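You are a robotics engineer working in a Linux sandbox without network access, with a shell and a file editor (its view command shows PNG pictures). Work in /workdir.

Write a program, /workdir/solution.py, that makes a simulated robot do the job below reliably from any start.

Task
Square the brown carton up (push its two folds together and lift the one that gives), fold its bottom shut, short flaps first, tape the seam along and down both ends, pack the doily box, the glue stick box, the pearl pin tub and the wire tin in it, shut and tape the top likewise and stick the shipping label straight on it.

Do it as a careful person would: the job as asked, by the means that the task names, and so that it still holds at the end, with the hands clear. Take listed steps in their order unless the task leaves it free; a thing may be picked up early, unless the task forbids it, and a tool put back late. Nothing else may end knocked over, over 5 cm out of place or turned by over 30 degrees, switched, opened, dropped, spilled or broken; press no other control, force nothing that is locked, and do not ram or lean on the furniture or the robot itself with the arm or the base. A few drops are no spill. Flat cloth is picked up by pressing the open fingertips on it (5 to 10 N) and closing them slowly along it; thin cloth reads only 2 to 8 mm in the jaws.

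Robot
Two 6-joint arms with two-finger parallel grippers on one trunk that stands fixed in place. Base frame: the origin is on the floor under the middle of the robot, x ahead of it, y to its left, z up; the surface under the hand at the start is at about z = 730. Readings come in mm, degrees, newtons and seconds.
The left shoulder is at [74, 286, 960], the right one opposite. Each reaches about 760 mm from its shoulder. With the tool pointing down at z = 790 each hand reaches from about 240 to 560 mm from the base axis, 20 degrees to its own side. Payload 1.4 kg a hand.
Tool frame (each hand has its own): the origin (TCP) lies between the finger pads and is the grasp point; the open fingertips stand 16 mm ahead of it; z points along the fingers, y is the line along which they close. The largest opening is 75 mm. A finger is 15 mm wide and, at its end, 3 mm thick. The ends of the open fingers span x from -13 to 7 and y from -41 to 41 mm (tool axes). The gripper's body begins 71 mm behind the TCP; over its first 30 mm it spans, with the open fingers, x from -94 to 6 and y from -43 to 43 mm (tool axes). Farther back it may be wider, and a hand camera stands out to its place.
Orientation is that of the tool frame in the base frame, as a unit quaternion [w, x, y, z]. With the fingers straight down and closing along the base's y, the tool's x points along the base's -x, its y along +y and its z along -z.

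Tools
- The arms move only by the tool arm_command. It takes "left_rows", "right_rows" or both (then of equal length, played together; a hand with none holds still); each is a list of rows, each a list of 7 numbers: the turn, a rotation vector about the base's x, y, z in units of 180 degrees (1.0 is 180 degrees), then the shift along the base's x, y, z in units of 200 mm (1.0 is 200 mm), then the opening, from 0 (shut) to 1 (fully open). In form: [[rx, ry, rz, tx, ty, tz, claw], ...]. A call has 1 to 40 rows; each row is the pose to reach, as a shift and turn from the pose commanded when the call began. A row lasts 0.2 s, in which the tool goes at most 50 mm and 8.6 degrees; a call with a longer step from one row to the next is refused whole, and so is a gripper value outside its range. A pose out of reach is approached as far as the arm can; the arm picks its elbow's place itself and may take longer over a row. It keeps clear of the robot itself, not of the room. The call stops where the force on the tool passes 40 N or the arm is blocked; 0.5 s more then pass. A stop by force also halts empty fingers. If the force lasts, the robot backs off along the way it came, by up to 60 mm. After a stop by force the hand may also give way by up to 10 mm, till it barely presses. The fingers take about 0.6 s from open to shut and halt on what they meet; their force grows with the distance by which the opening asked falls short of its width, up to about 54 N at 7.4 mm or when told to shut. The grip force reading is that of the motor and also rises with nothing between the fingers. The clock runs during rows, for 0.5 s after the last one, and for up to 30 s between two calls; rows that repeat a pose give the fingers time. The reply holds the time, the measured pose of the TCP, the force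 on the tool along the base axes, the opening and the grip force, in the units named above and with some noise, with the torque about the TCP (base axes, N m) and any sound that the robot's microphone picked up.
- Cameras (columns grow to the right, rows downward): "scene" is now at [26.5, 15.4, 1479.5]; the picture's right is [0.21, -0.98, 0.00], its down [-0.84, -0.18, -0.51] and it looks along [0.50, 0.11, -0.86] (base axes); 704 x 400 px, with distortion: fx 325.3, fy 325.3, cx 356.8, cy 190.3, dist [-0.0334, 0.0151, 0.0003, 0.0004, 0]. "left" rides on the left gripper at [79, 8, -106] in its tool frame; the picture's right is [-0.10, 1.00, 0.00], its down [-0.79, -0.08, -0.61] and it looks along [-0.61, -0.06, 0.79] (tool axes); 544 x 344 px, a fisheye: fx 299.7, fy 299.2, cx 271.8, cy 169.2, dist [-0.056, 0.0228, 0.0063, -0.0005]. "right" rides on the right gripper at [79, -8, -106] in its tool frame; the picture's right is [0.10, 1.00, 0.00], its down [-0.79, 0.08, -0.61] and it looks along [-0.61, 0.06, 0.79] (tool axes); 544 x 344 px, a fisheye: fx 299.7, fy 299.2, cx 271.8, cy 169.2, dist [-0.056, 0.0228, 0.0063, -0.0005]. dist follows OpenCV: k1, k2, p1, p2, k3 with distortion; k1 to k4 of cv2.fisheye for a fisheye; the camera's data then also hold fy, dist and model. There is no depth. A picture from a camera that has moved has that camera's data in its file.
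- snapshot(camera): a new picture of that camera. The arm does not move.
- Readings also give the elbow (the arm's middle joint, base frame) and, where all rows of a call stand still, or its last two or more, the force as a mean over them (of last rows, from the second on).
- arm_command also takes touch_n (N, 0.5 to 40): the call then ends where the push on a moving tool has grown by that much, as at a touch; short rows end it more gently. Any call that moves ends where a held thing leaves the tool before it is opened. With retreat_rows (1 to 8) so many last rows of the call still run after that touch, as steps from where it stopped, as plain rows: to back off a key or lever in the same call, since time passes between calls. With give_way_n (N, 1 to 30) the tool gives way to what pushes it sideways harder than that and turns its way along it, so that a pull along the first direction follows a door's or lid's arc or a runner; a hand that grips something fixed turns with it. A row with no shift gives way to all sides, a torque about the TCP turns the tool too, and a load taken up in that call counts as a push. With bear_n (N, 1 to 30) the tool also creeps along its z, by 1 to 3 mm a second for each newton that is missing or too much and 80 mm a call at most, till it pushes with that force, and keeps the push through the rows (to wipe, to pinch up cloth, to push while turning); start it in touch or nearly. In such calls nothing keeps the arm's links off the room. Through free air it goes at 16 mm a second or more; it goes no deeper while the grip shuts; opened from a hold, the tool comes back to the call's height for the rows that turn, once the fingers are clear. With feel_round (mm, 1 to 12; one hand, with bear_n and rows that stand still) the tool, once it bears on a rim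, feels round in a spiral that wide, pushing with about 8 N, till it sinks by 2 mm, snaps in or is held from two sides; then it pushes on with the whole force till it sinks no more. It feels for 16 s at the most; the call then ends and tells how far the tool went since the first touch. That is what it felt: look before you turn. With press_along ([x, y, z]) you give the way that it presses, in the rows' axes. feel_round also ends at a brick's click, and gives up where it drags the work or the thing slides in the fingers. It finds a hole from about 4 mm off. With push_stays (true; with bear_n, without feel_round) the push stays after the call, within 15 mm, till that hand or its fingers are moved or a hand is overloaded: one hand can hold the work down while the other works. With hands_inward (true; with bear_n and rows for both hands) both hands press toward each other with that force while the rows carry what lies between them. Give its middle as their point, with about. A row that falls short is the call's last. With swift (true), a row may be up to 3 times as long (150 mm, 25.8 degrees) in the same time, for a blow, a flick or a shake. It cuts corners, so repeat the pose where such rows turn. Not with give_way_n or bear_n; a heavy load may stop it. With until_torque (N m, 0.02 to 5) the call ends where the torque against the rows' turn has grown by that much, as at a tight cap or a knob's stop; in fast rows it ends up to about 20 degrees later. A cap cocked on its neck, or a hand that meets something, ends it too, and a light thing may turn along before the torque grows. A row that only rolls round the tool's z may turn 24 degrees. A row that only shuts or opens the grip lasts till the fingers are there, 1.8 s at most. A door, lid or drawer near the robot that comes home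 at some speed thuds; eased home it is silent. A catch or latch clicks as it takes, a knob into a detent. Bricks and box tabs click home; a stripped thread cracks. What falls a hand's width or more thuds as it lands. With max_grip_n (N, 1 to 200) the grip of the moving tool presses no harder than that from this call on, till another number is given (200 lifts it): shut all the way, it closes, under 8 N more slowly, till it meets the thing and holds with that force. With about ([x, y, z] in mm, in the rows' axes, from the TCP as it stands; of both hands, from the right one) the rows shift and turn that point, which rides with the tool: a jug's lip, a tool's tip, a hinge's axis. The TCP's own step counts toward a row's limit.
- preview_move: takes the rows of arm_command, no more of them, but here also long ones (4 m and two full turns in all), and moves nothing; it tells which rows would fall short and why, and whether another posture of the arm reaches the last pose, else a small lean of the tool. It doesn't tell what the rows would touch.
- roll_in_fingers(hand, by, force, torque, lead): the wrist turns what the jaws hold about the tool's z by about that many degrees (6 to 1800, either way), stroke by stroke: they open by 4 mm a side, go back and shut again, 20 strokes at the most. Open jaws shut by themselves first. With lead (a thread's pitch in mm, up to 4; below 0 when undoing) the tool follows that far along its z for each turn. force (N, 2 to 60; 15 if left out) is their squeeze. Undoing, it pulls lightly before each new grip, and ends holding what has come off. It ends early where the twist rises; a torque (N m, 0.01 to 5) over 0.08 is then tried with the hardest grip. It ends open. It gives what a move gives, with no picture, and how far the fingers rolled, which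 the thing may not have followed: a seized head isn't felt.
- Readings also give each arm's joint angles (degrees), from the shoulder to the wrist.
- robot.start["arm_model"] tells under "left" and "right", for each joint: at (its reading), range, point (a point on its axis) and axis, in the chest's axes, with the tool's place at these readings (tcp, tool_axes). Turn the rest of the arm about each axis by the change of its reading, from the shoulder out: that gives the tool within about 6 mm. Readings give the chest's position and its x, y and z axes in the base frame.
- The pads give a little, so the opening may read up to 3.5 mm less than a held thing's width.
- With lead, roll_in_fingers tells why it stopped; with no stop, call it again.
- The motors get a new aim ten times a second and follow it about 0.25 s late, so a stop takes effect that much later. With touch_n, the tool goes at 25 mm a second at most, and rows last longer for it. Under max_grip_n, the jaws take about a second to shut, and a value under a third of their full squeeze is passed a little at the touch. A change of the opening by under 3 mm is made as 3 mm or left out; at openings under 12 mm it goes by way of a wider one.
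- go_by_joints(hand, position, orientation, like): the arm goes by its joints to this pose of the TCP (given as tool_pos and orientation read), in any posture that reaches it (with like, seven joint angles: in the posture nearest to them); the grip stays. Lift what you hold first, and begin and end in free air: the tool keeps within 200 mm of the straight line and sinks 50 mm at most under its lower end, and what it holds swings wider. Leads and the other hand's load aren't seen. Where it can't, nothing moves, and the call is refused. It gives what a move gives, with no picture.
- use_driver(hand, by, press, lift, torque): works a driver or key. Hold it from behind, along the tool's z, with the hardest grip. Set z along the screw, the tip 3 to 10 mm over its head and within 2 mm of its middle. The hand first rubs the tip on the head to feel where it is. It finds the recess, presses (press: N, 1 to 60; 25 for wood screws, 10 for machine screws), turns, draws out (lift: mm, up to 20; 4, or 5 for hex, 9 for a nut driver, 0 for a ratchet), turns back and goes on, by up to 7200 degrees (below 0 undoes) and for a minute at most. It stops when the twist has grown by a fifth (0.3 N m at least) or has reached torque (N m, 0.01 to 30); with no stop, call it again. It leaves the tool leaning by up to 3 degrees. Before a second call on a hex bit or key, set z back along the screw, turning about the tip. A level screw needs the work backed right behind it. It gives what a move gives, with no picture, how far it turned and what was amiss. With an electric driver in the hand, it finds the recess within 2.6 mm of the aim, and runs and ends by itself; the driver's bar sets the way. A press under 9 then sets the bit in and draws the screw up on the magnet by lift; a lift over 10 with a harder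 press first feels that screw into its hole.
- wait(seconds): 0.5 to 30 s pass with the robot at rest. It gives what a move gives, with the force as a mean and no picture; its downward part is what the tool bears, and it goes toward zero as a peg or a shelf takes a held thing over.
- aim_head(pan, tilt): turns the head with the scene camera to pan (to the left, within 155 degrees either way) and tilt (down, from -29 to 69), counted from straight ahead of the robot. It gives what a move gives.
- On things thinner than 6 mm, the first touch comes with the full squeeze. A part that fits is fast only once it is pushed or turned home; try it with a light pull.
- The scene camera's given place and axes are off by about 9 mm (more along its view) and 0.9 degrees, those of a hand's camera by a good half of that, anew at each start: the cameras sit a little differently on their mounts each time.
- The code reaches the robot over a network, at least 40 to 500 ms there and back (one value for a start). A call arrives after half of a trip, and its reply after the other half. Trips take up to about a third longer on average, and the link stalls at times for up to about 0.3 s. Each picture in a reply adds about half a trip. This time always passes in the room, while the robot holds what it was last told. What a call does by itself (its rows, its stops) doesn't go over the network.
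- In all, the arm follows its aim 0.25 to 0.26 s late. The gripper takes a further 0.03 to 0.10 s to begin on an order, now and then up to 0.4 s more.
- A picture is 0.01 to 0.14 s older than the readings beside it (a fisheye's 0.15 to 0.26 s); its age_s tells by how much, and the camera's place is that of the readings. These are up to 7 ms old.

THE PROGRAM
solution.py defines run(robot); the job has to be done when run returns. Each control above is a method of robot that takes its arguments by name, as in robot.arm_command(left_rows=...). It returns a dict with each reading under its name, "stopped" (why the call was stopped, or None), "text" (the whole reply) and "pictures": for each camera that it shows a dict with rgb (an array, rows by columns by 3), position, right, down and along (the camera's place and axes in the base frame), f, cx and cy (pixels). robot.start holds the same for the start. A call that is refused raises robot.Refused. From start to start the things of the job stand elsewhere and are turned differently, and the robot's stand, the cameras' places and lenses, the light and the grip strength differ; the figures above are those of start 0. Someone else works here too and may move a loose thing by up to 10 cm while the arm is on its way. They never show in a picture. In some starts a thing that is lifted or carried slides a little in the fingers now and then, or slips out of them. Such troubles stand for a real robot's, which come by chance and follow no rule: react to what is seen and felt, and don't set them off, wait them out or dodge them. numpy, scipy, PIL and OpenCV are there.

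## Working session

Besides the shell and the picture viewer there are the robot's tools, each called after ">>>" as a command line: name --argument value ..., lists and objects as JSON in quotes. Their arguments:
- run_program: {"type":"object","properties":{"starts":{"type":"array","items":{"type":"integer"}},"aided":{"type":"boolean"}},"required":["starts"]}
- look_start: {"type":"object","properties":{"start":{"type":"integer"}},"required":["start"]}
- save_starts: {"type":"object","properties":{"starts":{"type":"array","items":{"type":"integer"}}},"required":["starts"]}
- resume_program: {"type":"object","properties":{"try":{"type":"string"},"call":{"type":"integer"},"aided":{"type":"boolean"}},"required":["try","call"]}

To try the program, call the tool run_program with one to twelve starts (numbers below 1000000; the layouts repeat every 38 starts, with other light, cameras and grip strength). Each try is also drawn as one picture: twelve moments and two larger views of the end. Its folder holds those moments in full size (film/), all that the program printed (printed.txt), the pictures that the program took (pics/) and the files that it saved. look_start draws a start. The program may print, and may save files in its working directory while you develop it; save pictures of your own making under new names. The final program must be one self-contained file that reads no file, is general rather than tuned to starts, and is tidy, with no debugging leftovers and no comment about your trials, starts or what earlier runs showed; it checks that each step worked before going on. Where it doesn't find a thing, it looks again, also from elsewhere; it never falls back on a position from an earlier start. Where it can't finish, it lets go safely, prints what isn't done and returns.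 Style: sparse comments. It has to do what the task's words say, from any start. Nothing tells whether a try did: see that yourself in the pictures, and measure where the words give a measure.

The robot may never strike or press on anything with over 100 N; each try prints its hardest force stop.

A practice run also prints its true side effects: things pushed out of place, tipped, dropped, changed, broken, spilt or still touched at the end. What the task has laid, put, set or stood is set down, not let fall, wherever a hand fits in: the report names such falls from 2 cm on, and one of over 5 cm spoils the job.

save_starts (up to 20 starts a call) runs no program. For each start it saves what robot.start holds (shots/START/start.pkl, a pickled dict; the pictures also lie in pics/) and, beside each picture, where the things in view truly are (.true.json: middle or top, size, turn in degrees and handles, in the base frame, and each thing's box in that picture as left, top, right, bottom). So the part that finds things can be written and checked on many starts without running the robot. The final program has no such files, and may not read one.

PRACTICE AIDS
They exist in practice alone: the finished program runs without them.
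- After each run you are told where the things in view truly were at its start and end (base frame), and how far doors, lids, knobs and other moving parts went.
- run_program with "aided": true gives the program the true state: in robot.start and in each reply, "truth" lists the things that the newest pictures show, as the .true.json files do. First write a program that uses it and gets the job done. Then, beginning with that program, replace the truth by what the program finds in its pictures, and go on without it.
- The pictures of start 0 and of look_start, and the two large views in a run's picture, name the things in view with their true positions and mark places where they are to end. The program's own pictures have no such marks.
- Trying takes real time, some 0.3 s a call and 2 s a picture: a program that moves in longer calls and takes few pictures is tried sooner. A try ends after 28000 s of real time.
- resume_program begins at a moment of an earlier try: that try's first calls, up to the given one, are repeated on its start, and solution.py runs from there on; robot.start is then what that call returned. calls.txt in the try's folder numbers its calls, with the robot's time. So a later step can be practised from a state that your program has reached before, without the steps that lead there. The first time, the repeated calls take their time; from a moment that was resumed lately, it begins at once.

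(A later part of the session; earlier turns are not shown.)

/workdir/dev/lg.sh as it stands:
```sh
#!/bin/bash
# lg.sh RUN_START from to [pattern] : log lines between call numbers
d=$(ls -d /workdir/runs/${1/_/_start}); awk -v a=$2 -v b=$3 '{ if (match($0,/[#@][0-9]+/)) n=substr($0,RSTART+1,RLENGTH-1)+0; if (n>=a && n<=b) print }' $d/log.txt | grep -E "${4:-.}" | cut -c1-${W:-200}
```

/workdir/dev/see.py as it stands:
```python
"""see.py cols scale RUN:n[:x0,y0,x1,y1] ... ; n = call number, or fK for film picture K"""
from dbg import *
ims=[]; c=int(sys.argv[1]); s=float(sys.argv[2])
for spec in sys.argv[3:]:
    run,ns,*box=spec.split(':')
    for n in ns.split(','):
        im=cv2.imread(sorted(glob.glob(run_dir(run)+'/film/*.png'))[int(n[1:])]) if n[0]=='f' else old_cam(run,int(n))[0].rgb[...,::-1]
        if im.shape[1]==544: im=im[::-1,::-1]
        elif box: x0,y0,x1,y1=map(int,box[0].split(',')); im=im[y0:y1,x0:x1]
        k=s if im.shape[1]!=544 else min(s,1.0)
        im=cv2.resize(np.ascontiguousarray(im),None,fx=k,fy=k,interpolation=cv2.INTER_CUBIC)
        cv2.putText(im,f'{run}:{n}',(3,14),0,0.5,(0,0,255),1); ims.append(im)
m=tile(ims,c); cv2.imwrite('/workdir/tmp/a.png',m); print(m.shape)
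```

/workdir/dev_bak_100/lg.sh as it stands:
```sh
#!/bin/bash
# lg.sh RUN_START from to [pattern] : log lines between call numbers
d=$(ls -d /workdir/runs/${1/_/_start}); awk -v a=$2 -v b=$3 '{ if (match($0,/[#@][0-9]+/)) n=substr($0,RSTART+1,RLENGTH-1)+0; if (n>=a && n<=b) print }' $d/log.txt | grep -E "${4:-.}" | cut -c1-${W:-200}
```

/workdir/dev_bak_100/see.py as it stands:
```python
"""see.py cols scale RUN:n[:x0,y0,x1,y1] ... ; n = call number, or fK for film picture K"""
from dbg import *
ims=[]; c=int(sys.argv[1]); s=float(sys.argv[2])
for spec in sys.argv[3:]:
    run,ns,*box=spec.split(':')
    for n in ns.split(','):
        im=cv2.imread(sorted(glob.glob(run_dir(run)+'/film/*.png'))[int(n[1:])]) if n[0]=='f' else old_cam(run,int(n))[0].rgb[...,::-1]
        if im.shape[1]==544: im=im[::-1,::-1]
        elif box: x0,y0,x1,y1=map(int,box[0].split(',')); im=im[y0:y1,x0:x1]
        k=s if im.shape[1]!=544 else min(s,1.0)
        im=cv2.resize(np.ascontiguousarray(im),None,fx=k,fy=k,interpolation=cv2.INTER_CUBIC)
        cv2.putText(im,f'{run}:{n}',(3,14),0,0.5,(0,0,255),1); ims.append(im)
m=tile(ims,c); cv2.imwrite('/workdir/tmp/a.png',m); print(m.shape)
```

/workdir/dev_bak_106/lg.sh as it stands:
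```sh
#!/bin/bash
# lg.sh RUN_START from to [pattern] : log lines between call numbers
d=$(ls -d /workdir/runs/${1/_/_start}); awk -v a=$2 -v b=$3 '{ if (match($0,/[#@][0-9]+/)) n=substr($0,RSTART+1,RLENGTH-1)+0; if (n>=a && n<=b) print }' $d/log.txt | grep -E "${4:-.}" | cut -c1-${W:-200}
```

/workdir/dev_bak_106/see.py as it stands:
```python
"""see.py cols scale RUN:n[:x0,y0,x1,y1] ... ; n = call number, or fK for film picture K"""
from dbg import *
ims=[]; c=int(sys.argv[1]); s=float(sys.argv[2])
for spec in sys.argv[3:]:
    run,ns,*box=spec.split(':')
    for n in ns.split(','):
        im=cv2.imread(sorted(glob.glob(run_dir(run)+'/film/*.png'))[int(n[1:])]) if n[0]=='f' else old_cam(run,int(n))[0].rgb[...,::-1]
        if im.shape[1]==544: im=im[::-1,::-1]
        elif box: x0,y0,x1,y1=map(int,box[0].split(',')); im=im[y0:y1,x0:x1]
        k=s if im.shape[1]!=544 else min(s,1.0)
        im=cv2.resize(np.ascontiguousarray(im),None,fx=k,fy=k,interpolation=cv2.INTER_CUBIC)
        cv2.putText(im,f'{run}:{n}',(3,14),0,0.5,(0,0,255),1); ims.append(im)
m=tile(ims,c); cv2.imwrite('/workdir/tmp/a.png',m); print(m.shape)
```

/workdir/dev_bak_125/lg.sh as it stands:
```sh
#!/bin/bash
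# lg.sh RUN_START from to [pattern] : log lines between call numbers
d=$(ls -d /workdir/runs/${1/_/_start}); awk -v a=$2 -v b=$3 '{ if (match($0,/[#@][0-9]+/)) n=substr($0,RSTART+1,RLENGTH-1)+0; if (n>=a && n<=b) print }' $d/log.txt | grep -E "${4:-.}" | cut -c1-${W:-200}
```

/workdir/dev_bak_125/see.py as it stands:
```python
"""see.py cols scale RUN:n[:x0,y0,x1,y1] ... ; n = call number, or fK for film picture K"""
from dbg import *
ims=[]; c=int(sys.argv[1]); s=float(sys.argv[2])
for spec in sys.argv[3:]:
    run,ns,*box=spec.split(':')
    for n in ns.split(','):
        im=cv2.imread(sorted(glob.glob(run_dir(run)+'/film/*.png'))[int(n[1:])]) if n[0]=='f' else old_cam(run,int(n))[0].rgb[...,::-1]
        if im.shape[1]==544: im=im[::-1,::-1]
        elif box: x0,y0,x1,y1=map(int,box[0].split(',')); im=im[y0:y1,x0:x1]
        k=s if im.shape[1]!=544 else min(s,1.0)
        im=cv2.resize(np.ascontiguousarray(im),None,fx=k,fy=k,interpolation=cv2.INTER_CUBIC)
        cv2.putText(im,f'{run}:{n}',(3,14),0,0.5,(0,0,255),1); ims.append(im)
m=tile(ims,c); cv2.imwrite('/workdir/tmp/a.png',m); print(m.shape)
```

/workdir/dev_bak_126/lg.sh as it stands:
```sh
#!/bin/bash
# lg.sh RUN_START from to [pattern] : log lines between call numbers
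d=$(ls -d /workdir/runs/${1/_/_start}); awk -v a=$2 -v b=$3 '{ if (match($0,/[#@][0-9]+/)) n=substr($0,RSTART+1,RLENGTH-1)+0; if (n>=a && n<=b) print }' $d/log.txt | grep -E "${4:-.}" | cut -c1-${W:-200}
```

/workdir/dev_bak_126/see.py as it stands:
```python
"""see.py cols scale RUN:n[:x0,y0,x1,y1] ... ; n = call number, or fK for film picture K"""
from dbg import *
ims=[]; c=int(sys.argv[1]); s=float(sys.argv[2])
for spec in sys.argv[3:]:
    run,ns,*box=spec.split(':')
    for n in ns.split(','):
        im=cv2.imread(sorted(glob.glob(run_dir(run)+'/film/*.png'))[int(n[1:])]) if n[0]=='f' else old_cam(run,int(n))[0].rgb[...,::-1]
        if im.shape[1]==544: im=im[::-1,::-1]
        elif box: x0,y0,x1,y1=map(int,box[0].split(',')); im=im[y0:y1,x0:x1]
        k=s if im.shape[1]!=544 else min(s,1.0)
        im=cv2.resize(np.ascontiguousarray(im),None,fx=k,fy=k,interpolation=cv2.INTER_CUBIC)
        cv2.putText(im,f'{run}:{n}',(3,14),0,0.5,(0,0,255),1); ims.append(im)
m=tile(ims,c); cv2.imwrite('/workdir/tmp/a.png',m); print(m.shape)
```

```bash
cd /workdir/runs; for d in 132_start* 128_start*; do awk '/^== 11/{f=1; print substr($0, index($0,"| doily"))} /^== 12/{print substr($0, index($0,"| doily")); f=0} f&&/crease_right:25[68]/{print}' $d/log.txt | sed -E 's/ +/ /g' | cut -c1-150 | sed "s/^/$d /"; done
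```

```text
132_start4023 | doily -27,-20,23 y0 t0 | glue -16,36,18 y1 t0 | pearl -2,-12,56 y-17 t0 | wire -60,-10,52 y13 t0
132_start4023  #379 crease_right:258<shut:272 {'max_grip_n': 200} R [ 494.9 -132.9 795.1] F[-4.3 -1. 3.2] o16.2 
132_start4023 | doily -28,-20,23 y1 t0 | glue -16,38,18 y2 t0 | pearl -2,-10,56 y-16 t0 | wire -59,-10,52 y14 t0
132_start4024 | doily -32,-14,23 y-1 t0 | glue -20,43,18 y-1 t0 | pearl -3,-12,56 y-33 t0 | wire -61,-12,52 y26 t0
132_start4024  #390 crease_right:258<shut:272 {'max_grip_n': 200} R [ 489.2 -129.3 799.3] F[-0.4 -1.4 2.5] o16.3 
132_start4024 | doily -31,-13,23 y1 t0 | glue -20,45,18 y1 t0 | pearl -0,-10,56 y-31 t0 | wire -60,-12,52 y27 t0
132_start4025 | doily -26,-16,23 y1 t3 | glue -18,42,18 y1 t0 | pearl 2,-10,55 y49 t3 | wire -54,-12,54 y26 t3
132_start4025  #392 crease_right:258<shut:272 {'max_grip_n': 200} R [ 496. -127.7 798.1] F[-3.2 -0.5 2.9] o18.4 
132_start4025 | doily -25,-16,23 y1 t3 | glue -13,42,18 y0 t0 | pearl 5,-9,54 y49 t3 | wire -52,-11,53 y27 t3
132_start4026 | doily -30,-17,23 y-2 t0 | glue 0,40,18 y1 t0 | pearl -4,-12,56 y13 t0 | wire -60,-12,52 y22 t0
132_start4026  #418 crease_right:258<shut:272 {'max_grip_n': 200} R [ 504.2 -134.5 792.7] F[-3.2 -1. 3.3] o18.1 
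132_start4026 | doily -29,-18,23 y-3 t0 | glue -0,41,18 y2 t0 | pearl -4,-12,56 y14 t0 | wire -58,-13,52 y22 t0
132_start4027 | doily -27,-15,23 y0 t0 | glue -23,41,18 y0 t0 | pearl -1,-11,56 y26 t0 | wire -60,-12,52 y84 t0
132_start4027  #407 crease_right:258<shut:272 {'max_grip_n': 200} R [ 493.4 -129.7 802.5] F[0. 0.3 4. ] o18.2 
132_start4027 | doily -24,-15,23 y1 t0 | glue -21,42,18 y2 t0 | pearl 2,-7,56 y28 t0 | wire -56,-12,52 y85 t0
132_start4028 | doily -25,-15,23 y0 t0 | glue -17,43,18 y1 t0 | pearl -1,-12,56 y78 t0 | wire -61,-13,52 y-32 t0
132_start4028  #393 crease_right:258<shut:272 {'max_grip_n': 200} R [ 483.6 -134.5 809.4] F[-5.3 -8.5 32.3] o43.0 
132_start4029 | doily -27,-15,23 y1 t0 | glue -22,42,18 y2 t0 | pearl 0,-11,56 y58 t0 | wire -61,-11,52 y14 t0
132_start4029  #401 crease_right:258<shut:272 {'max_grip_n': 200} R [ 496.7 -125.3 801.6] F[ 0.1 -0.2 3.1] o18.2 
132_start4029 | doily -27,-14,23 y1 t0 | glue -21,44,18 y1 t0 | pearl 0,-10,56 y58 t0 | wire -61,-10,52 y14 t0
132_start4030 | doily -31,-18,23 y1 t0 | glue -16,40,18 y1 t0 | pearl -2,-13,56 y-83 t0 | wire -62,-14,52 y11 t0
132_start4030  #390 crease_right:258<shut:272 {'max_grip_n': 200} R [ 496.2 -117.1 800.4] F[-3.6 -0.9 4. ] o18.3 
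132_start4030 | doily -31,-17,23 y1 t0 | glue -17,41,18 y1 t0 | pearl -2,-12,56 y-83 t0 | wire -63,-13,52 y11 t0
132_start4031 | doily -28,-13,23 y-1 t0 | glue 2,44,18 y0 t0 | pearl -2,-10,56 y-23 t0 | wire -58,-11,52 y16 t0
132_start4031  #441 crease_right:258<shut:272 {'max_grip_n': 200} R [ 486.5 -131.7 807.1] F[-3. -1.2 5.4] o18.0 
132_start4031 | doily -29,-12,23 y-1 t0 | glue 2,44,18 y-1 t0 | pearl -3,-9,56 y-23 t0 | wire -59,-10,52 y16 t0
132_start4032 | doily -24,-17,23 y0 t3 | glue -21,40,18 y2 t0 | pearl 2,-12,55 y-38 t3 | wire -54,-11,53 y8 t3
132_start4032  #393 crease_right:258<shut:272 {'max_grip_n': 200} R [ 497.4 -130.5 793.6] F[-4.4 -0.7 3.2] o18.5 
132_start4032 | doily -22,-16,23 y1 t3 | glue -21,42,18 y4 t0 | pearl 4,-10,55 y-36 t3 | wire -51,-11,53 y9 t3
132_start4033 | doily -25,-15,23 y1 t0 | glue -16,42,18 y0 t0 | pearl 0,-12,56 y-63 t0 | wire -59,-12,52 y-36 t0
132_start4033  #439 crease_right:258<shut:272 {'max_grip_n': 200} R [ 494.7 -126.2 800.9] F[ 1.3 -0.3 2.9] o16.6 
132_start4033 | doily -24,-14,23 y2 t0 | glue -14,42,18 y0 t0 | pearl 0,-10,56 y-60 t0 | wire -59,-11,52 y-35 t0
132_start4034 | doily -27,-15,23 y0 t0 | glue 4,42,18 y-1 t0 | pearl 0,-11,56 y-37 t0 | wire -59,-11,52 y-66 t0
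132_start4034  #423 crease_right:258<shut:272 {'max_grip_n': 200} R [ 498.6 -141.3 792.8] F[-0.1 0.5 2.6] o17.8 
132_start4034 | doily -27,-15,23 y-1 t0 | glue 5,44,18 y-1 t0 | pearl 1,-10,56 y-37 t0 | wire -59,-10,52 y-66 t0
128_start4006 | doily -25,-19,23 y1 t0 | glue -22,39,18 y2 t0 | pearl -3,-12,56 y-62 t0 | wire -64,-13,52 y70 t0
128_start4006  #468 crease_right:258<shut:272 {'max_grip_n': 200} R [ 497.4 -120. 802.8] F[-4. -0.5 3.8] o16.2 
128_start4006 | doily -24,-17,23 y1 t0 | glue -22,41,18 y1 t0 | pearl -1,-10,56 y-61 t0 | wire -63,-12,52 y71 t0
128_start4012 | doily -30,-14,23 y0 t0 | glue -1,44,18 y1 t0 | pearl -4,-10,56 y73 t0 | wire -61,-9,52 y71 t0
128_start4012  #421 crease_right:258<shut:272 {'max_grip_n': 200} R [ 497.3 -120.3 796.4] F[-3.9 -1.1 3.4] o16.0 
128_start4012 | doily -28,-14,23 y1 t0 | glue -1,46,18 y2 t0 | pearl -3,-8,56 y74 t0 | wire -60,-10,52 y72 t0
128_start4013 | doily -25,-11,23 y-1 t0 | glue -18,46,18 y1 t0 | pearl -3,-8,56 y11 t0 | wire -59,-8,52 y-70 t0
128_start4013  #390 crease_right:258<shut:272 {'max_grip_n': 200} R [ 499.6 -128.5 793.2] F[-5.3 -1.7 1.4] o18.2 
128_start4013 | doily -26,-12,23 y-1 t0 | glue -18,46,18 y0 t0 | pearl -5,-6,56 y12 t0 | wire -61,-7,52 y-70 t0
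128_start4014 | doily -28,-16,23 y-1 t0 | glue -21,39,18 y0 t0 | pearl 0,-13,56 y17 t0 | wire -59,-12,52 y78 t0
128_start4014  #396 crease_right:258<shut:272 {'max_grip_n': 200} R [ 501.7 -117.7 798.4] F[-4. 0. 1.3] o17.7 
128_start4014 | doily -28,-15,23 y-1 t0 | glue -21,41,18 y0 t0 | pearl -1,-10,56 y17 t0 | wire -61,-11,52 y78 t0
128_start4015 | doily -27,-14,23 y1 t0 | glue -17,43,18 y2 t0 | pearl 0,-11,56 y-53 t0 | wire -58,-11,52 y-34 t0
128_start4015  #418 crease_right:258<shut:272 {'max_grip_n': 200} R [ 499. -130.8 796.5] F[-1.7 -0.5 2.5] o18.0 
128_start4015 | doily -26,-13,23 y2 t3 | glue -15,43,18 y1 t0 | pearl 2,-9,54 y-52 t3 | wire -55,-10,53 y-33 t3
128_start4016 | doily -26,-16,23 y1 t0 | glue -20,42,18 y1 t0 | pearl -3,-10,56 y47 t0 | wire -63,-11,52 y9 t0
128_start4016  #379 crease_right:258<shut:272 {'max_grip_n': 200} R [ 497.1 -135.7 795.9] F[-4.3 -0.5 2.3] o16.2 
128_start4016 | doily -24,-16,23 y1 t0 | glue -21,43,18 y2 t0 | pearl -3,-10,56 y49 t0 | wire -62,-11,52 y10 t0
128_start4017 | doily -26,-16,23 y0 t0 | glue -18,41,18 y2 t0 | pearl -4,-12,56 y27 t0 | wire -61,-12,52 y-67 t0
128_start4017  #424 crease_right:258<shut:272 {'max_grip_n': 200} R [ 501.2 -129.6 796.1] F[ 0.9 -0.1 3.8] o16.3 
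128_start4017 | doily -25,-15,23 y1 t0 | glue -16,41,18 y1 t0 | pearl -3,-10,56 y29 t0 | wire -61,-11,52 y-67 t0
128_start4018 | doily -25,-17,23 y0 t0 | glue -9,41,18 y1 t0 | pearl -3,-12,56 y-3 t0 | wire -59,-12,52 y-21 t0
128_start4018  #428 crease_right:258<shut:272 {'max_grip_n': 200} R [ 504.9 -122.5 797.6] F[ 1.4 -0.4 3.7] o16.1 
128_start4018 | doily -27,-14,23 y2 t0 | glue -10,41,18 y1 t0 | pearl -3,-9,56 y-1 t0 | wire -60,-12,52 y-19 t0
128_start4020 | doily -25,-15,23 y1 t3 | glue -17,41,18 y2 t0 | pearl 1,-12,55 y12 t3 | wire -55,-14,53 y-71 t3
128_start4020  #428 crease_right:258<shut:272 {'max_grip_n': 200} R [ 501.7 -122. 802.6] F[-3.7 -1. 5. ] o18.0 
128_start4020 | doily -24,-14,23 y2 t3 | glue -17,43,18 y1 t0 | pearl 2,-9,55 y14 t3 | wire -53,-13,53 y-70 t3
128_start4021 | doily -28,-15,23 y0 t0 | glue 0,40,18 y0 t0 | pearl -5,-10,56 y43 t0 | wire -61,-9,52 y50 t0
128_start4021  #396 crease_right:258<shut:272 {'max_grip_n': 200} R [ 502.8 -119.4 804.9] F[-1.9 -0.8 4.5] o15.9 
128_start4021 | doily -27,-15,23 y0 t0 | glue 1,41,18 y1 t0 | pearl -4,-10,56 y44 t0 | wire -62,-9,52 y50 t0
128_start4022 | doily -32,-17,23 y0 t0 | glue -16,42,18 y0 t0 | pearl -3,-12,56 y28 t0 | wire -61,-14,52 y64 t0
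128_start4022  #420 crease_right:258<shut:272 {'max_grip_n': 200} R [ 497.3 -127.3 795. ] F[-5.3 -1.5 4.3] o16.1 
128_start4022 | doily -32,-16,23 y1 t0 | glue -16,44,18 y1 t0 | pearl -3,-10,56 y29 t0 | wire -61,-12,52 y65 t0
```

```bash
cd /workdir/dev; python3 see.py 2 1.6 132_4028:371,387,418; ls ../runs/132_start4028/pics | tail -20
```

```text
(1280, 2252, 3)
390_right.json
390_right.png
396_scene.json
396_scene.png
403_right.json
403_right.png
406_scene.json
406_scene.png
408_scene.json
408_scene.png
417_scene.json
417_scene.png
419_scene.json
419_scene.png
449_scene.json
449_scene.png
451_scene.json
451_scene.png
460_scene.json
460_scene.png
```

View /workdir/tmp/a.png

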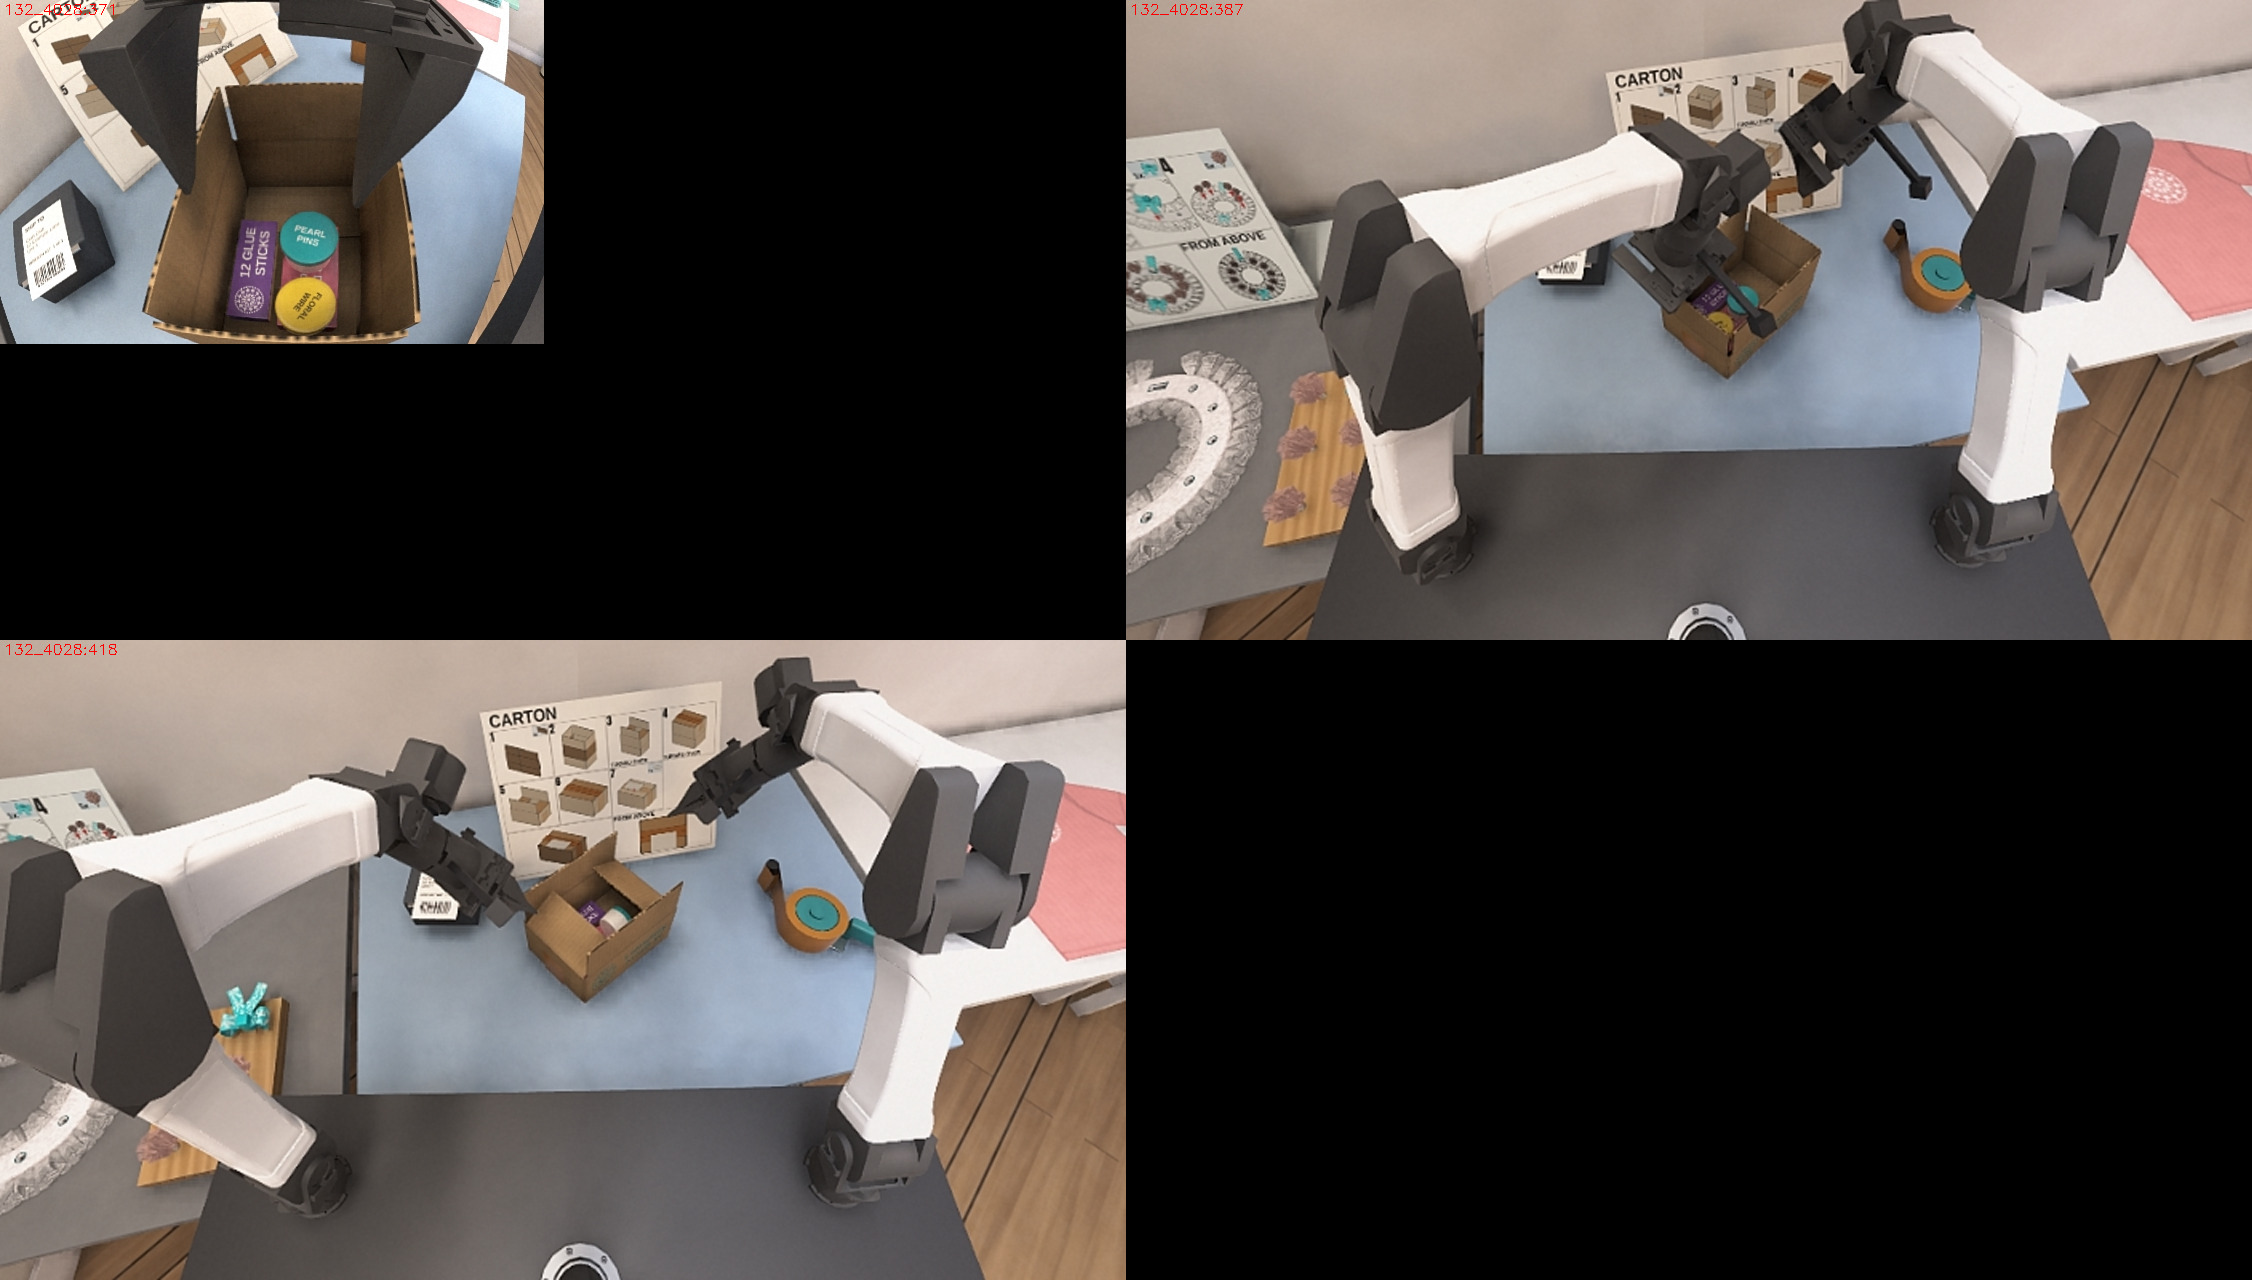

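```bash
cd /workdir/dev; cat tape.py
```

```text
from job import *

# In the gun's frame, whose origin is its middle at the handle's height.
ROLLER, ROLL, GUN_CENTRE = vec(140.5, -49.5, 0), vec(36.5, 10, 0), vec(20, -5, 0)
TAPING_GRIP = vec(-50, -17, 2), down(180, -20)
FLIPPING_GRIP, FLIPPED_GRIP = (vec(-105, 17, 1), down(0, 40)), (vec(-105, -17, 1), down(180, -25))
FLIPPING = vec(420, -430, 1040)
HANDLE, GUN_WEIGHT = 29.0, 4.3


def gun_grip(gun, grip):
    """The right hand's pose on the gun, which lies at this place."""
    T = turn(Z, gun[1])
    return gun[0] + Z * HANDLE + T @ grip[0], T @ grip[1]


def seam_share(view, c, yaw, level):
    """How much of the seam shows tape."""
    right, _, area = view.inside('tape', c + block(0, 0, 190, 20, level + 2, level + 2) @ turn(Z, yaw).T)
    return right / area


def leg_share(view, c, yaw, level, side):
    """How much of the lane down an end wall has a stronger colour than the card beside it."""
    def warmth(*across):
        pts = [[(side * (LENGTH / 2 + BOARD), y, level - depth) for y in across] for depth in range(8, 34, 3)]
        px = view.cam.project(c + np.array(pts) @ turn(Z, yaw).T)
        return np.median(map_coordinates(view.cam.warmth, px.T[::-1], order=1), 0)

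    return np.mean(warmth(*range(-12, 13, 3)) > 1.12 * np.median(warmth(*range(-60, -39, 3))))


class Taper(Dragger):
    hold = None  # the tool's pose in the gun's frame while the gun is in the hand

    def gun_fits(self, gun, grip, blocks, lie=GUN, heights=(0, 70)):
        p, R = gun_grip(gun, grip)
        return self.fits('right', [(p + Z * up, R) for up in heights], 55, np.vstack([blocks, prisms(lie, *gun)[1:]]))

    def gun_grips(self, gun, lie, blocks):
        """The grips by which the gun can be lifted from this place, the best first."""
        if footprint(prisms(lie, *gun))[:, 0].min() < 168:
            return []
        across = -17 if lie == GUN else 17
        grips = [(self.gun_fits(gun, (vec(x, across, 1), down(way, pitch)), blocks, lie), abs(x) / 2 + abs(pitch - usual) / 3,
                  vec(x, across, 1), down(way, pitch))
                 for x, (way, usual), pitch in product((-60, -80, -100), ((0, 25), (180, -20)), (-20, -5, 10, 25, 40, 55))]
        return [g[2:] for g in sorted(grips, key=lambda g: g[1] - g[0]) if g[0] >= 0]

    def parking(self, near, grips):
        """A place near this one where the gun can be laid down with one of these grips and taken for taping; and that grip."""
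        eyes = self.eyes
        fixed = eyes.blocks(GUN, CARTON, FLAT, *SIZE)
        avoid = np.vstack([turning_zone(), fixed])
        items = [footprint(prisms(name, *eyes.places[name])) for name in SIZE if name in eyes.places]
        inside = room_in(eyes.extent)
        spots = []
        for way, x, y in product((64, 72, 56), range(300, 661, 20), range(-600, -219, 20)):
            roll = vec(x, y, TABLE)
            park = roll - turn(Z, way) @ ROLL, way
            body = prisms(GUN, *park)
            if inside[cells(roll)] > 48 and gaps(footprint(body), avoid).min() > 14:
                spots.append((np.linalg.norm(roll - near[0] - turn(Z, near[1]) @ ROLL) + abs(way - 64) * 2
                              + 70 * sum(gaps(p, body).min() < 18 for p in items), park))
        parks = [park for _, park in sorted(spots, key=lambda s: s[0])
                 if min(self.rig.kin['right'].margin(p + Z * up, R) for p, R in [gun_grip(park, TAPING_GRIP)] for up in (0, 80, 150)) > 7]
        lie = eyes.lies[GUN]
        if lie != GUN:
            parks = [park for park in parks
                     if self.gun_fits(park, FLIPPING_GRIP, fixed, lie) > 6 and self.gun_fits(park, FLIPPED_GRIP, fixed) > 6]
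        for grip, park in product(grips, parks):
            if self.gun_fits(park, grip, fixed, lie, (0, 80, 150)) > 3:
                return park, grip
        raise Stuck('there is no room to turn the tape gun round')

    def take_gun(self, grip):
        rig, eyes = self.rig, self.eyes
        p, R = gun_grip(eyes.places[GUN], grip)
        high = 150 if gaps(np.linspace(rig.aim['right'][0], p + Z * 150, 9), eyes.blocks(GUN)).min() > 90 else 240
        rig.follow({'right': [(*rig.eased('right', p + Z * high, R, 6), 70), (p + Z * 55, R)]}, step=45, spin=8)
        c, yaw = gun = eyes.confirm('right', GUN)
        p, R = gun_grip(gun, grip)
        if not rig.feel('right', [(p + rig.lag('right') * [1, 1, 0], R, 55)], 15, 8):
            rig.settle('right', p, step=4, touch_n=15)
        if rig.pose('right')[0][2] > p[2] + 8:
            raise Upset("the hand met something over the gun's handle")
        rig.grip('right', 0)
        if not 12 < rig.opening('right') < 30:
            raise Upset("the gun's handle isn't in the fingers")
        p, R = rig.pose('right')
        T = turn(Z, bearing(R[:, 1]) - bearing(grip[1][:, 1]))
        at = T.T @ (p - c - Z * HANDLE)
        self.hold_gun((vec(at[0], grip[0][1], at[2]), T.T @ R))
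        rig.move('right', p + Z * 70, R, step=15, carrying=True)

    def hold_gun(self, grip):
        self.hold = grip
        self.rig.kin['right'].load = (GUN_WEIGHT, grip[1].T @ (GUN_CENTRE - grip[0])) if grip else (0.0, 0 * Z)

    def carry_gun(self, gun):
        """Brings the gun over a place, high enough for what stands on the way."""
        rig = self.rig
        start, goal = rig.aim['right'], gun_grip(gun, self.hold)
        body = (footprint(prisms(self.eyes.lies[GUN], Z * TABLE, 0), 40) - Z * (TABLE + HANDLE) - self.hold[0]) @ self.hold[1]
        for up in (70, 130, 190, 250):
            ends = [(p * [1, 1, 0] + Z * (goal[0][2] + up), R) for p, R in (start, goal)]
            way = [rig.kin['right'].between(*ends, t) for t in np.linspace(0, 1, 12)]
            if min(gaps(p + body @ R.T, self.eyes.blocks(GUN)).min() for p, R in way) > 12:
                break
        rig.follow({'right': [rig.eased('right', *end, 3) for end in ends]}, carrying=True)

    def flip_gun(self, yaw):
        """Lets the upturned gun swing down between the loosened fingers, and brings it up on their other side."""
        rig = self.rig
        out = bearing(FLIPPING - rig.kin['right'].base)
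        rig.follow({'right': [(rig.aim['right'][0] + Z * 70, down(yaw - 15, 35)), (FLIPPING, down(out, 25))]}, carrying=True)
        for force in (36, 24, 15, 9):
            rig.grip('right', 0, force)
            rig.wait(0.8)
        rig.move('right', FLIPPING, down(out, 73), spin=4)
        rig.wait(1)
        rig.grip('right', 0)
        if rig.opening('right') < 12:
            raise Upset('the gun has slipped out')
        self.hold_gun((self.hold[0] * [1, -1, 1], FLIPPED_GRIP[1]))
        self.eyes.lies[GUN] = GUN
        swing = ((0, 55, -10), (0.15, 40, -35), (0.3, 28, -60), (0.5, 15, -95), (0.7, 0, -130), (1, -25, -170))
        rig.follow({'right': [(FLIPPING + Z * up, down(out + (yaw - 180 - out) * t, pitch)) for t, pitch, up in swing]},
                   spin=5, carrying=True)

    def lay_gun(self, gun):
        rig = self.rig
        p, R = gun_grip(gun, self.hold)
        rig.follow({'right': [(p + Z * 70, R), (p + Z * 46, R), (p + Z * 22, R)]}, step=22, carrying=True)
        rig.feel('right', [(p + rig.lag('right') * [1, 1, 0], R)], 15, 8)
        self.hold_gun(None)
        self.eyes.places[GUN] = gun
        rig.move('right', *rig.pose('right'))
        rig.grip('right', 55)
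        rig.rise('right', 90, step=20)

    def tape(self, c, yaw, level, flaps):
        """Runs the gun up the right wall, along the seam and down the left wall, while the left hand holds the carton."""
        rig = self.rig
        u, v = axes(yaw)
        top = c + Z * (level + BOARD / 2)
        end = LENGTH / 2 + BOARD + 13
        low, offset = -55 if level == TALL else -45, 0.0

        def gun(along, up, tilt, force=0 * Z):
            x = -tilted(Z, -u, tilt)
            G = np.column_stack([x, cross(-v, x), -v])
            at = top + u * (along + np.interp(along, (-end, end), (0.4, 1)) * offset) + Z * up
            return self.press('right', at + G @ (self.hold[0] - ROLLER), G @ self.hold[1], force, at)

        def roller():
            p, R = rig.pose('right')
            return turn(Z, -yaw) @ (p + R @ self.hold[1].T @ (ROLLER - self.hold[0]) - top)

        def across(up, force=0 * Z, slant=0, aside=0):
            R, tip = turn(u, -slant) @ down(yaw, 42), top - u * 65 + v * aside + Z * up
            return *self.press('left', tip - R[:, 2] * 16 - R[:, 0] * 7, R, force, tip), 56 + slant

        def beside(up, force=0 * Z):
            R, tip = down(yaw, 44, -35), top - u * 55 + v * 58 + Z * up
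            return *self.press('left', tip - R[:, 2] * 16, R, force, tip), 0

        def draw(holder, *way):
            rig.follow({'right': [gun(*w) for w in way],
                        'left': [holder(rest, -Z * 14 - 0.8 * u * np.dot(w[3], u)) for w in way]}, step=7, carrying=True)

        rig.shift('right', Z * 70, carrying=True)
        rig.follow({'left': [across(130)]}, step=40)
        self.eyes.expect(lambda *at: upright(*at, level, flaps), c, yaw, 90)
        # The far finger sweeps in from the side, so that it catches its flap however far that has sprung back.
        rig.follow({'left': [across(up, slant=15, aside=aside) for up, aside in ((90, 22), (58, 22), (58, 0))]}, step=20)
        rig.follow({'left': [across(up, -Z * f, slant) for up, f, slant in ((35, 2, 6), (15, 10, 0), (9, 14, 0))]}, step=8)
        rest, rig.heard = 9 + self.bear('left', 20), ''
        rig.follow({'right': [gun(end + 70, 60, -5), gun(end + 35, low, -10)]}, carrying=True)
        draw(across, (end + 12, low, -10, 0 * Z), (end, low, -10, -u * 6))
        offset = np.clip(roller()[0] + 5 - end, -14, 8)  # the wall tells where the roller truly is
        trace('wall', roller(), rig.force('right') @ u)
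        draw(across, (end, -15, -10, -u * 6), (end, -5, -8, -u * 2), (end - 2, 8, -3, 0 * Z), (end - 10, 18, 3, 0 * Z))
        for inward in (30, 46):
            draw(across, (end - inward + 8, 18, 6, 0 * Z), (end - inward, 18, 8, 0 * Z), (end - inward - 2, 13, 10, -Z * 6))
            trace('top', roller(), rig.force('right'))
            if roller()[2] > 3:
                break
        draw(across, (15, 13, 10, -Z * 6))
        if 'rip' not in rig.heard:
            raise Upset("the tape doesn't unwind")
        p, R = across(50)[:2]
        rig.follow({'left': [across(0), across(25), (p - u * 30 + v * 30, R), beside(45)]}, step=14)
        rig.follow({'left': [beside(12), beside(7, -Z * 14)]}, step=8)
        rest = 7 + self.bear('left', 16)
        draw(beside, (-50, 13, 22, -Z * 6), (-85, 13, 32, -Z * 6))
        low += (sunk := np.clip(roller()[2] - 11, -8, 8))
        draw(beside, (-96, 13, 36, -Z * 5), (-106, 13, 41, -Z * 4), (-end - 3, 12, 46, 0 * Z), (-end - 12, -2, 51, 0 * Z),
             (-end - 8, sunk - 21, 55, 0 * Z))
        draw(beside, (-end, sunk - 21, 55, u * 5))
        draw(beside, (-end, low, 55, u * 5))
        trace('left wall', roller(), rig.force('right') @ u, sunk)
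        # Tilting the gun back brings its blade onto the tape.
        for tilt in (48, 42, 36, 30):
            draw(beside, (-end, low, tilt, u * 4))
        draw(beside, (-end - 25, low, 30, 0 * Z))
        rig.follow({'left': [beside(0), beside(40), rig.eased('left', beside(70)[0] + v * 70 - u * 20, beside(70)[1])]})
        self.home('left')
        rig.follow({'right': [gun(-end - 25, 40, 20), gun(0, 70, 10), gun(200, 70, 0)]}, carrying=True)

    def taped(self, c, yaw, level):
        """The shares of the seam and of the lanes down the left and the right wall that show tape."""
        shares = [seam_share(self.eyes.look(), c, yaw, level)]
        for h, along, across, way in (('left', -188, 0, 0), ('right', 170, -40, 140)):
            p = c + turn(Z, yaw) @ vec(along, across, level + 35)
            self.rig.follow({h: [(*self.rig.eased(h, p + Z * up, down(yaw + way, 15)), 75) for up in (60, 0)]}, step=45, spin=8)
            shares.append(leg_share(self.eyes.view(h), c, yaw, level, SIDE[h]))
            self.home(h)
        return shares
```

```bash
cd /workdir/dev; W=210 ./lg.sh 132_4032 418 446; echo ...; W=210 ./lg.sh 132_4032 540 562
```

```text
  #418 shut_flaps:148<attempt:15  L [ 282.   409.3 1005. ] F[ 0.8 -0.9  0.3] o0.0 R [ 270.1 -437.2  998.6] F[-1.4  0.6 -1. ] o75.0   
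@421 carton [434.5 -56.2] -45.8 skew 91.1 [90.  90.  63.5 66. ] agree 0.65 err [3.6 0.2] 1.2 -1.6 | c[481, -5, 777] y-47 t90 bbf=90 btf=53 fbf=90 ftf=50 lbf=90 ltf=89 lw=87 rbf=90 rtf=90 0.1s
== 12 taping the top call 421 t761 | c[481, -5, 777] y-47 t90 bbf=90 btf=53 fbf=90 ftf=50 lbf=90 ltf=89 lw=87 rbf=90 rtf=90 | doily -22,-16,23 y1 t3 | glue -21,42,18 y4 t0 | pearl 4,-10,55 y-36 t3 | wire -51,-1
@422 carton [434.7 -55.4] -46.6 skew 90.3 [90.  90.  58.  64.8] agree 0.65 err [3.8 1. ] 0.4 -2.4 | c[481, -5, 777] y-47 t90 bbf=90 btf=53 fbf=90 ftf=50 lbf=90 ltf=89 lw=87 rbf=90 rtf=90 0.1s
@423 locate tape gun worth 0.84 [ 486.7 -457.3   56. ] err [2.7 2.7] 1.0 0.2s
@423 locate upturned tape gun worth 0.00 [0. 0. 0.] err [-484.  460.] -55.0 0.0s
@424 carton [434.6 -55.3] -46.7 skew 90.5 [90.  90.  58.  64.5] agree 0.65 err [3.7 1. ] 0.3 -2.2 | c[481, -5, 777] y-47 t90 bbf=90 btf=53 fbf=90 ftf=50 lbf=90 ltf=89 lw=87 rbf=90 rtf=90 0.1s
  #425 take_gun:80<tape_seam:189  R [ 470.9 -507.7  816.7] F[-2.2  2.6  1.1] o72.0   
  #426 view:37<confirm:123 {'seconds': 0.5} L [ 281.8  409.5 1004.9] F[-0.2  0.4  0.5] o0.0 R [ 470.7 -507.6  816.5] F[-0.4  1.1 -0.1] o72.0   
@427 confirm tape gun  err [3.1 2.3] 0.9
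  #428 take_gun:83<tape_seam:189 {'touch_n': 15} R [ 472.5 -507.7  761.3] F[-1.2  1.1  0.4] o54.9   
  #429 take_gun:87<tape_seam:189 {'max_grip_n': 200} R [ 472.7 -507.7  761.1] F[-0.9  0.   2.2] o21.8   
  #430 take_gun:94<tape_seam:189  R [ 474.4 -506.   833.6] F[-1.4  1.7 -4.5] o21.8   
  #431 tape:172<tape_seam:190  R [ 474.4 -505.3  903.3] F[ 0.  -0.1 -5.6] o21.8   
  #432 tape:173<tape_seam:190  L [381.  -13.8 981.1] F[-2.3  2.7 -1.2] o56.0   
@433 expect [1.1 0.8 0.8] c[481, -5, 777] y-47 t90 bbf=90 btf=53 fbf=90 ftf=50 lbf=90 ltf=89 lw=87 rbf=90 rtf=90
  #434 tape:176<tape_seam:190  L [384.7  -9.9 907.6] F[ 1.2 -1.1 -0.3] o71.1   
  #435 tape:177<tape_seam:190  L [372.8  -6.8 844.9] F[-0.4  0.4 12.3] o54.6   
  #436 bear:60<tape:178 {'seconds': 0.5} L [372.8  -6.8 844.9] F[-0.4 -0.3 12.3] o54.6 R [ 474.7 -505.5  904. ] F[ 0.1  0.2 -4.3] o21.8   
  #437 bear:64<tape:178  L [372.8  -6.7 844. ] F[-3.   3.1 19.4] o54.6   
  #438 bear:60<tape:178 {'seconds': 0.5} L [372.8  -6.7 844. ] F[-3.5  2.7 18.8] o54.6 R [ 474.7 -505.6  904. ] F[-0.6 -0.7 -5. ] o21.8   
  #439 tape:179<tape_seam:190  R [ 576.8 -277.8 1047.1] F[-2.9  0.  -1.9] o0.0  stopped in row 23 (left hand): the force on the tool passed its limit at 40 N (the readings are from after the stop); the commande
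!! #439 Upset stopped in row 23 (left hand): the force on the tool passed its limit at 40 N (the readings are from after the tape:179<tape_seam:190
  #440 withdraw:26<attempt:18 {'seconds': 1.5} L [378.7 -12.5 851.9] F[ 0.4 -0.2  5. ] o55.2 R [ 576.8 -278.  1047.2] F[-1.9  0.1 -0.7] o0.0   {'stops so far': '1, the hardest at 40 N'}
  #441 withdraw:37<attempt:18 {'max_grip_n': 200} L [381.7 -15.  855.4] F[-1.5  1.5  5.1] o66.9 R [ 576.8 -277.8 1047.3] F[-0.2  0.2  0.7] o12.0   {'stops so far': '1, the hardest at 40 N'}
  #442 withdraw:38<attempt:18  L [361.8   5.4 892.9] F[-0.2 -0.3 -1.6] o67.2 R [ 576.8 -277.9 1047.3] F[-0.3 -0.4 -1.1] o12.0   {'stops so far': '1, the hardest at 40 N'}
  #443 withdraw:40<attempt:18  L [275.8 414.6 998. ] F[-0.7 -0.8 -1.3] o67.2 R [ 272.4 -439.3  997.8] F[ 2.  -0.4  0.8] o12.0   {'stops so far': '1, the hardest at 40 N'}
  #444 anchor left moved [ 4.9 -4.9  6.6] withdraw:40<attempt:18
@446 carton [439.9 -60.6] -45.5 skew 89.8 [90. 90. 58. 66.] agree 0.66 err [3.  0.7] 1.5 -3.0 | c[487, -10, 777] y-47 t90 bbf=90 btf=53 fbf=90 ftf=52 lbf=90 ltf=89 lw=87 rbf=90 rtf=90 0.1s
...
@540 carton [440.2 -61.2] -45.6 skew 91.0 [90.  90.  62.2 65.8] agree 0.67 err [3.3 0.1] 1.4 -1.7 | c[487, -10, 777] y-47 t90 bbf=90 btf=53 fbf=90 ftf=52 lbf=90 ltf=89 lw=87 rbf=90 rtf=90 0.2s
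  #541 take_gun:80<tape_seam:189  R [ 476.9 -511.4  815.8] F[-1.1  2.6  0.4] o69.7   {'stops so far': '1, the hardest at 40 N'}
  #542 view:37<confirm:123 {'seconds': 0.5} L [ 280.3  412.3 1005.2] F[ 0.2 -0.3 -0.3] o75.0 R [ 476.7 -511.4  815.9] F[-0.4  0.7 -0.4] o69.7   {'stops so far': '1, the hardest at 40 N'}
@543 confirm tape gun  err [3.1 2.7] 0.7
  #544 take_gun:83<tape_seam:189 {'touch_n': 15} R [ 476.6 -509.8  761.1] F[-1.3 -0.1  0.7] o54.9   {'stops so far': '1, the hardest at 40 N'}
  #545 take_gun:87<tape_seam:189 {'max_grip_n': 200} R [ 476.7 -510.   761.1] F[-1.7  0.4  1.4] o21.8   {'stops so far': '1, the hardest at 40 N'}
  #546 take_gun:94<tape_seam:189  R [ 478.3 -508.9  834. ] F[-2.2  1.3 -3.7] o21.8   {'stops so far': '1, the hardest at 40 N'}
  #547 tape:172<tape_seam:190  R [ 478.7 -507.7  903.6] F[ 1.6 -1.4 -4.6] o21.8   {'stops so far': '1, the hardest at 40 N'}
  #548 tape:173<tape_seam:190  L [385.6 -19.  980.8] F[ 0.3 -0.1  0.2] o54.9   {'stops so far': '1, the hardest at 40 N'}
@549 expect [ 1.5  1.3 -0.1] c[487, -10, 777] y-47 t90 bbf=90 btf=53 fbf=90 ftf=52 lbf=90 ltf=89 lw=87 rbf=90 rtf=90
  #550 tape:176<tape_seam:190  L [388.7 -15.9 908.3] F[ 1.2 -1.  -0.7] o70.8   {'stops so far': '1, the hardest at 40 N'}
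  #551 tape:177<tape_seam:190  L [376.6 -13.6 844.9] F[-1.1  1.  12.9] o57.4   {'stops so far': '1, the hardest at 40 N'}
  #552 bear:60<tape:178 {'seconds': 0.5} L [376.5 -13.6 844.9] F[-0.6  0.8 12.4] o57.4 R [ 479.2 -508.   904.1] F[ 0.7  0.  -4.2] o21.8   {'stops so far': '1, the hardest at 40 N'}
  #553 bear:64<tape:178  L [377.2 -13.3 844.4] F[-2.9  2.5 19. ] o57.4   {'stops so far': '1, the hardest at 40 N'}
  #554 bear:60<tape:178 {'seconds': 0.5} L [376.8 -13.5 844.2] F[-2.8  1.9 17.9] o57.4 R [ 479.1 -508.4  904. ] F[-0.6 -0.2 -4.5] o21.8   {'stops so far': '1, the hardest at 40 N'}
  #555 tape:179<tape_seam:190  R [ 592.2 -222.4  960.2] F[-3.2  0.9 -4.8] o21.8   {'stops so far': '1, the hardest at 40 N'}
  #556 draw:169<tape:180  L [379.  -14.5 845.8] F[-5.7  4.5 16.5] o57.4 R [ 564.5 -192.8  957.9] F[ 7.4 -6.7 -3.2] o21.8   {'stops so far': '1, the hardest at 40 N'}
  ~ wall [101.7  -2.3 -43. ] 9.96486581499257
  #557 draw:169<tape:183  L [377.1 -13.7 844. ] F[-3.   2.9 17. ] o57.4 R [ 526.  -151.7 1030.3] F[ 0.6  0.6 -3.1] o21.8   {'stops so far': '1, the hardest at 40 N'}
  #558 draw:169<tape:185  L [377.2 -13.7 844. ] F[-2.9  2.1 16.4] o57.4 R [ 495.4 -120.4 1024.2] F[ 1.3 -0.7  3.4] o21.8   {'stops so far': '1, the hardest at 40 N'}
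  ~ top [71.8 -3.3  8.6] [ 1.3 -0.7  3.4]
  #559 draw:169<tape:189  L [377.2 -13.7 844. ] F[-3.4  2.6 17.3] o57.4 R [ 452.3  -74.  1024.2] F[ 1.7 -1.2  2.6] o21.8   {'stops so far': '1, the hardest at 40 N'}
!! #559 Upset the tape doesn't unwind tape:191<tape_seam:190
  #560 withdraw:26<attempt:18 {'seconds': 1.5} L [377.2 -13.7 844. ] F[-2.8  2.9 17.6] o57.4 R [ 452.2  -74.  1024.2] F[0.8 0.2 3.1] o21.8   {'stops so far': '1, the hardest at 40 N'}
  #561 withdraw:34<attempt:18  R [ 435.7  -80.2 1076.4] F[-2.1 -1.8 -7. ] o21.8   {'stops so far': '1, the hardest at 40 N'}
  #562 park_gun:182<withdraw:35  R [ 474.7 -503.1  965. ] F[-3.4  4.  -5.1] o21.8   {'stops so far': '1, the hardest at 40 N'}
```

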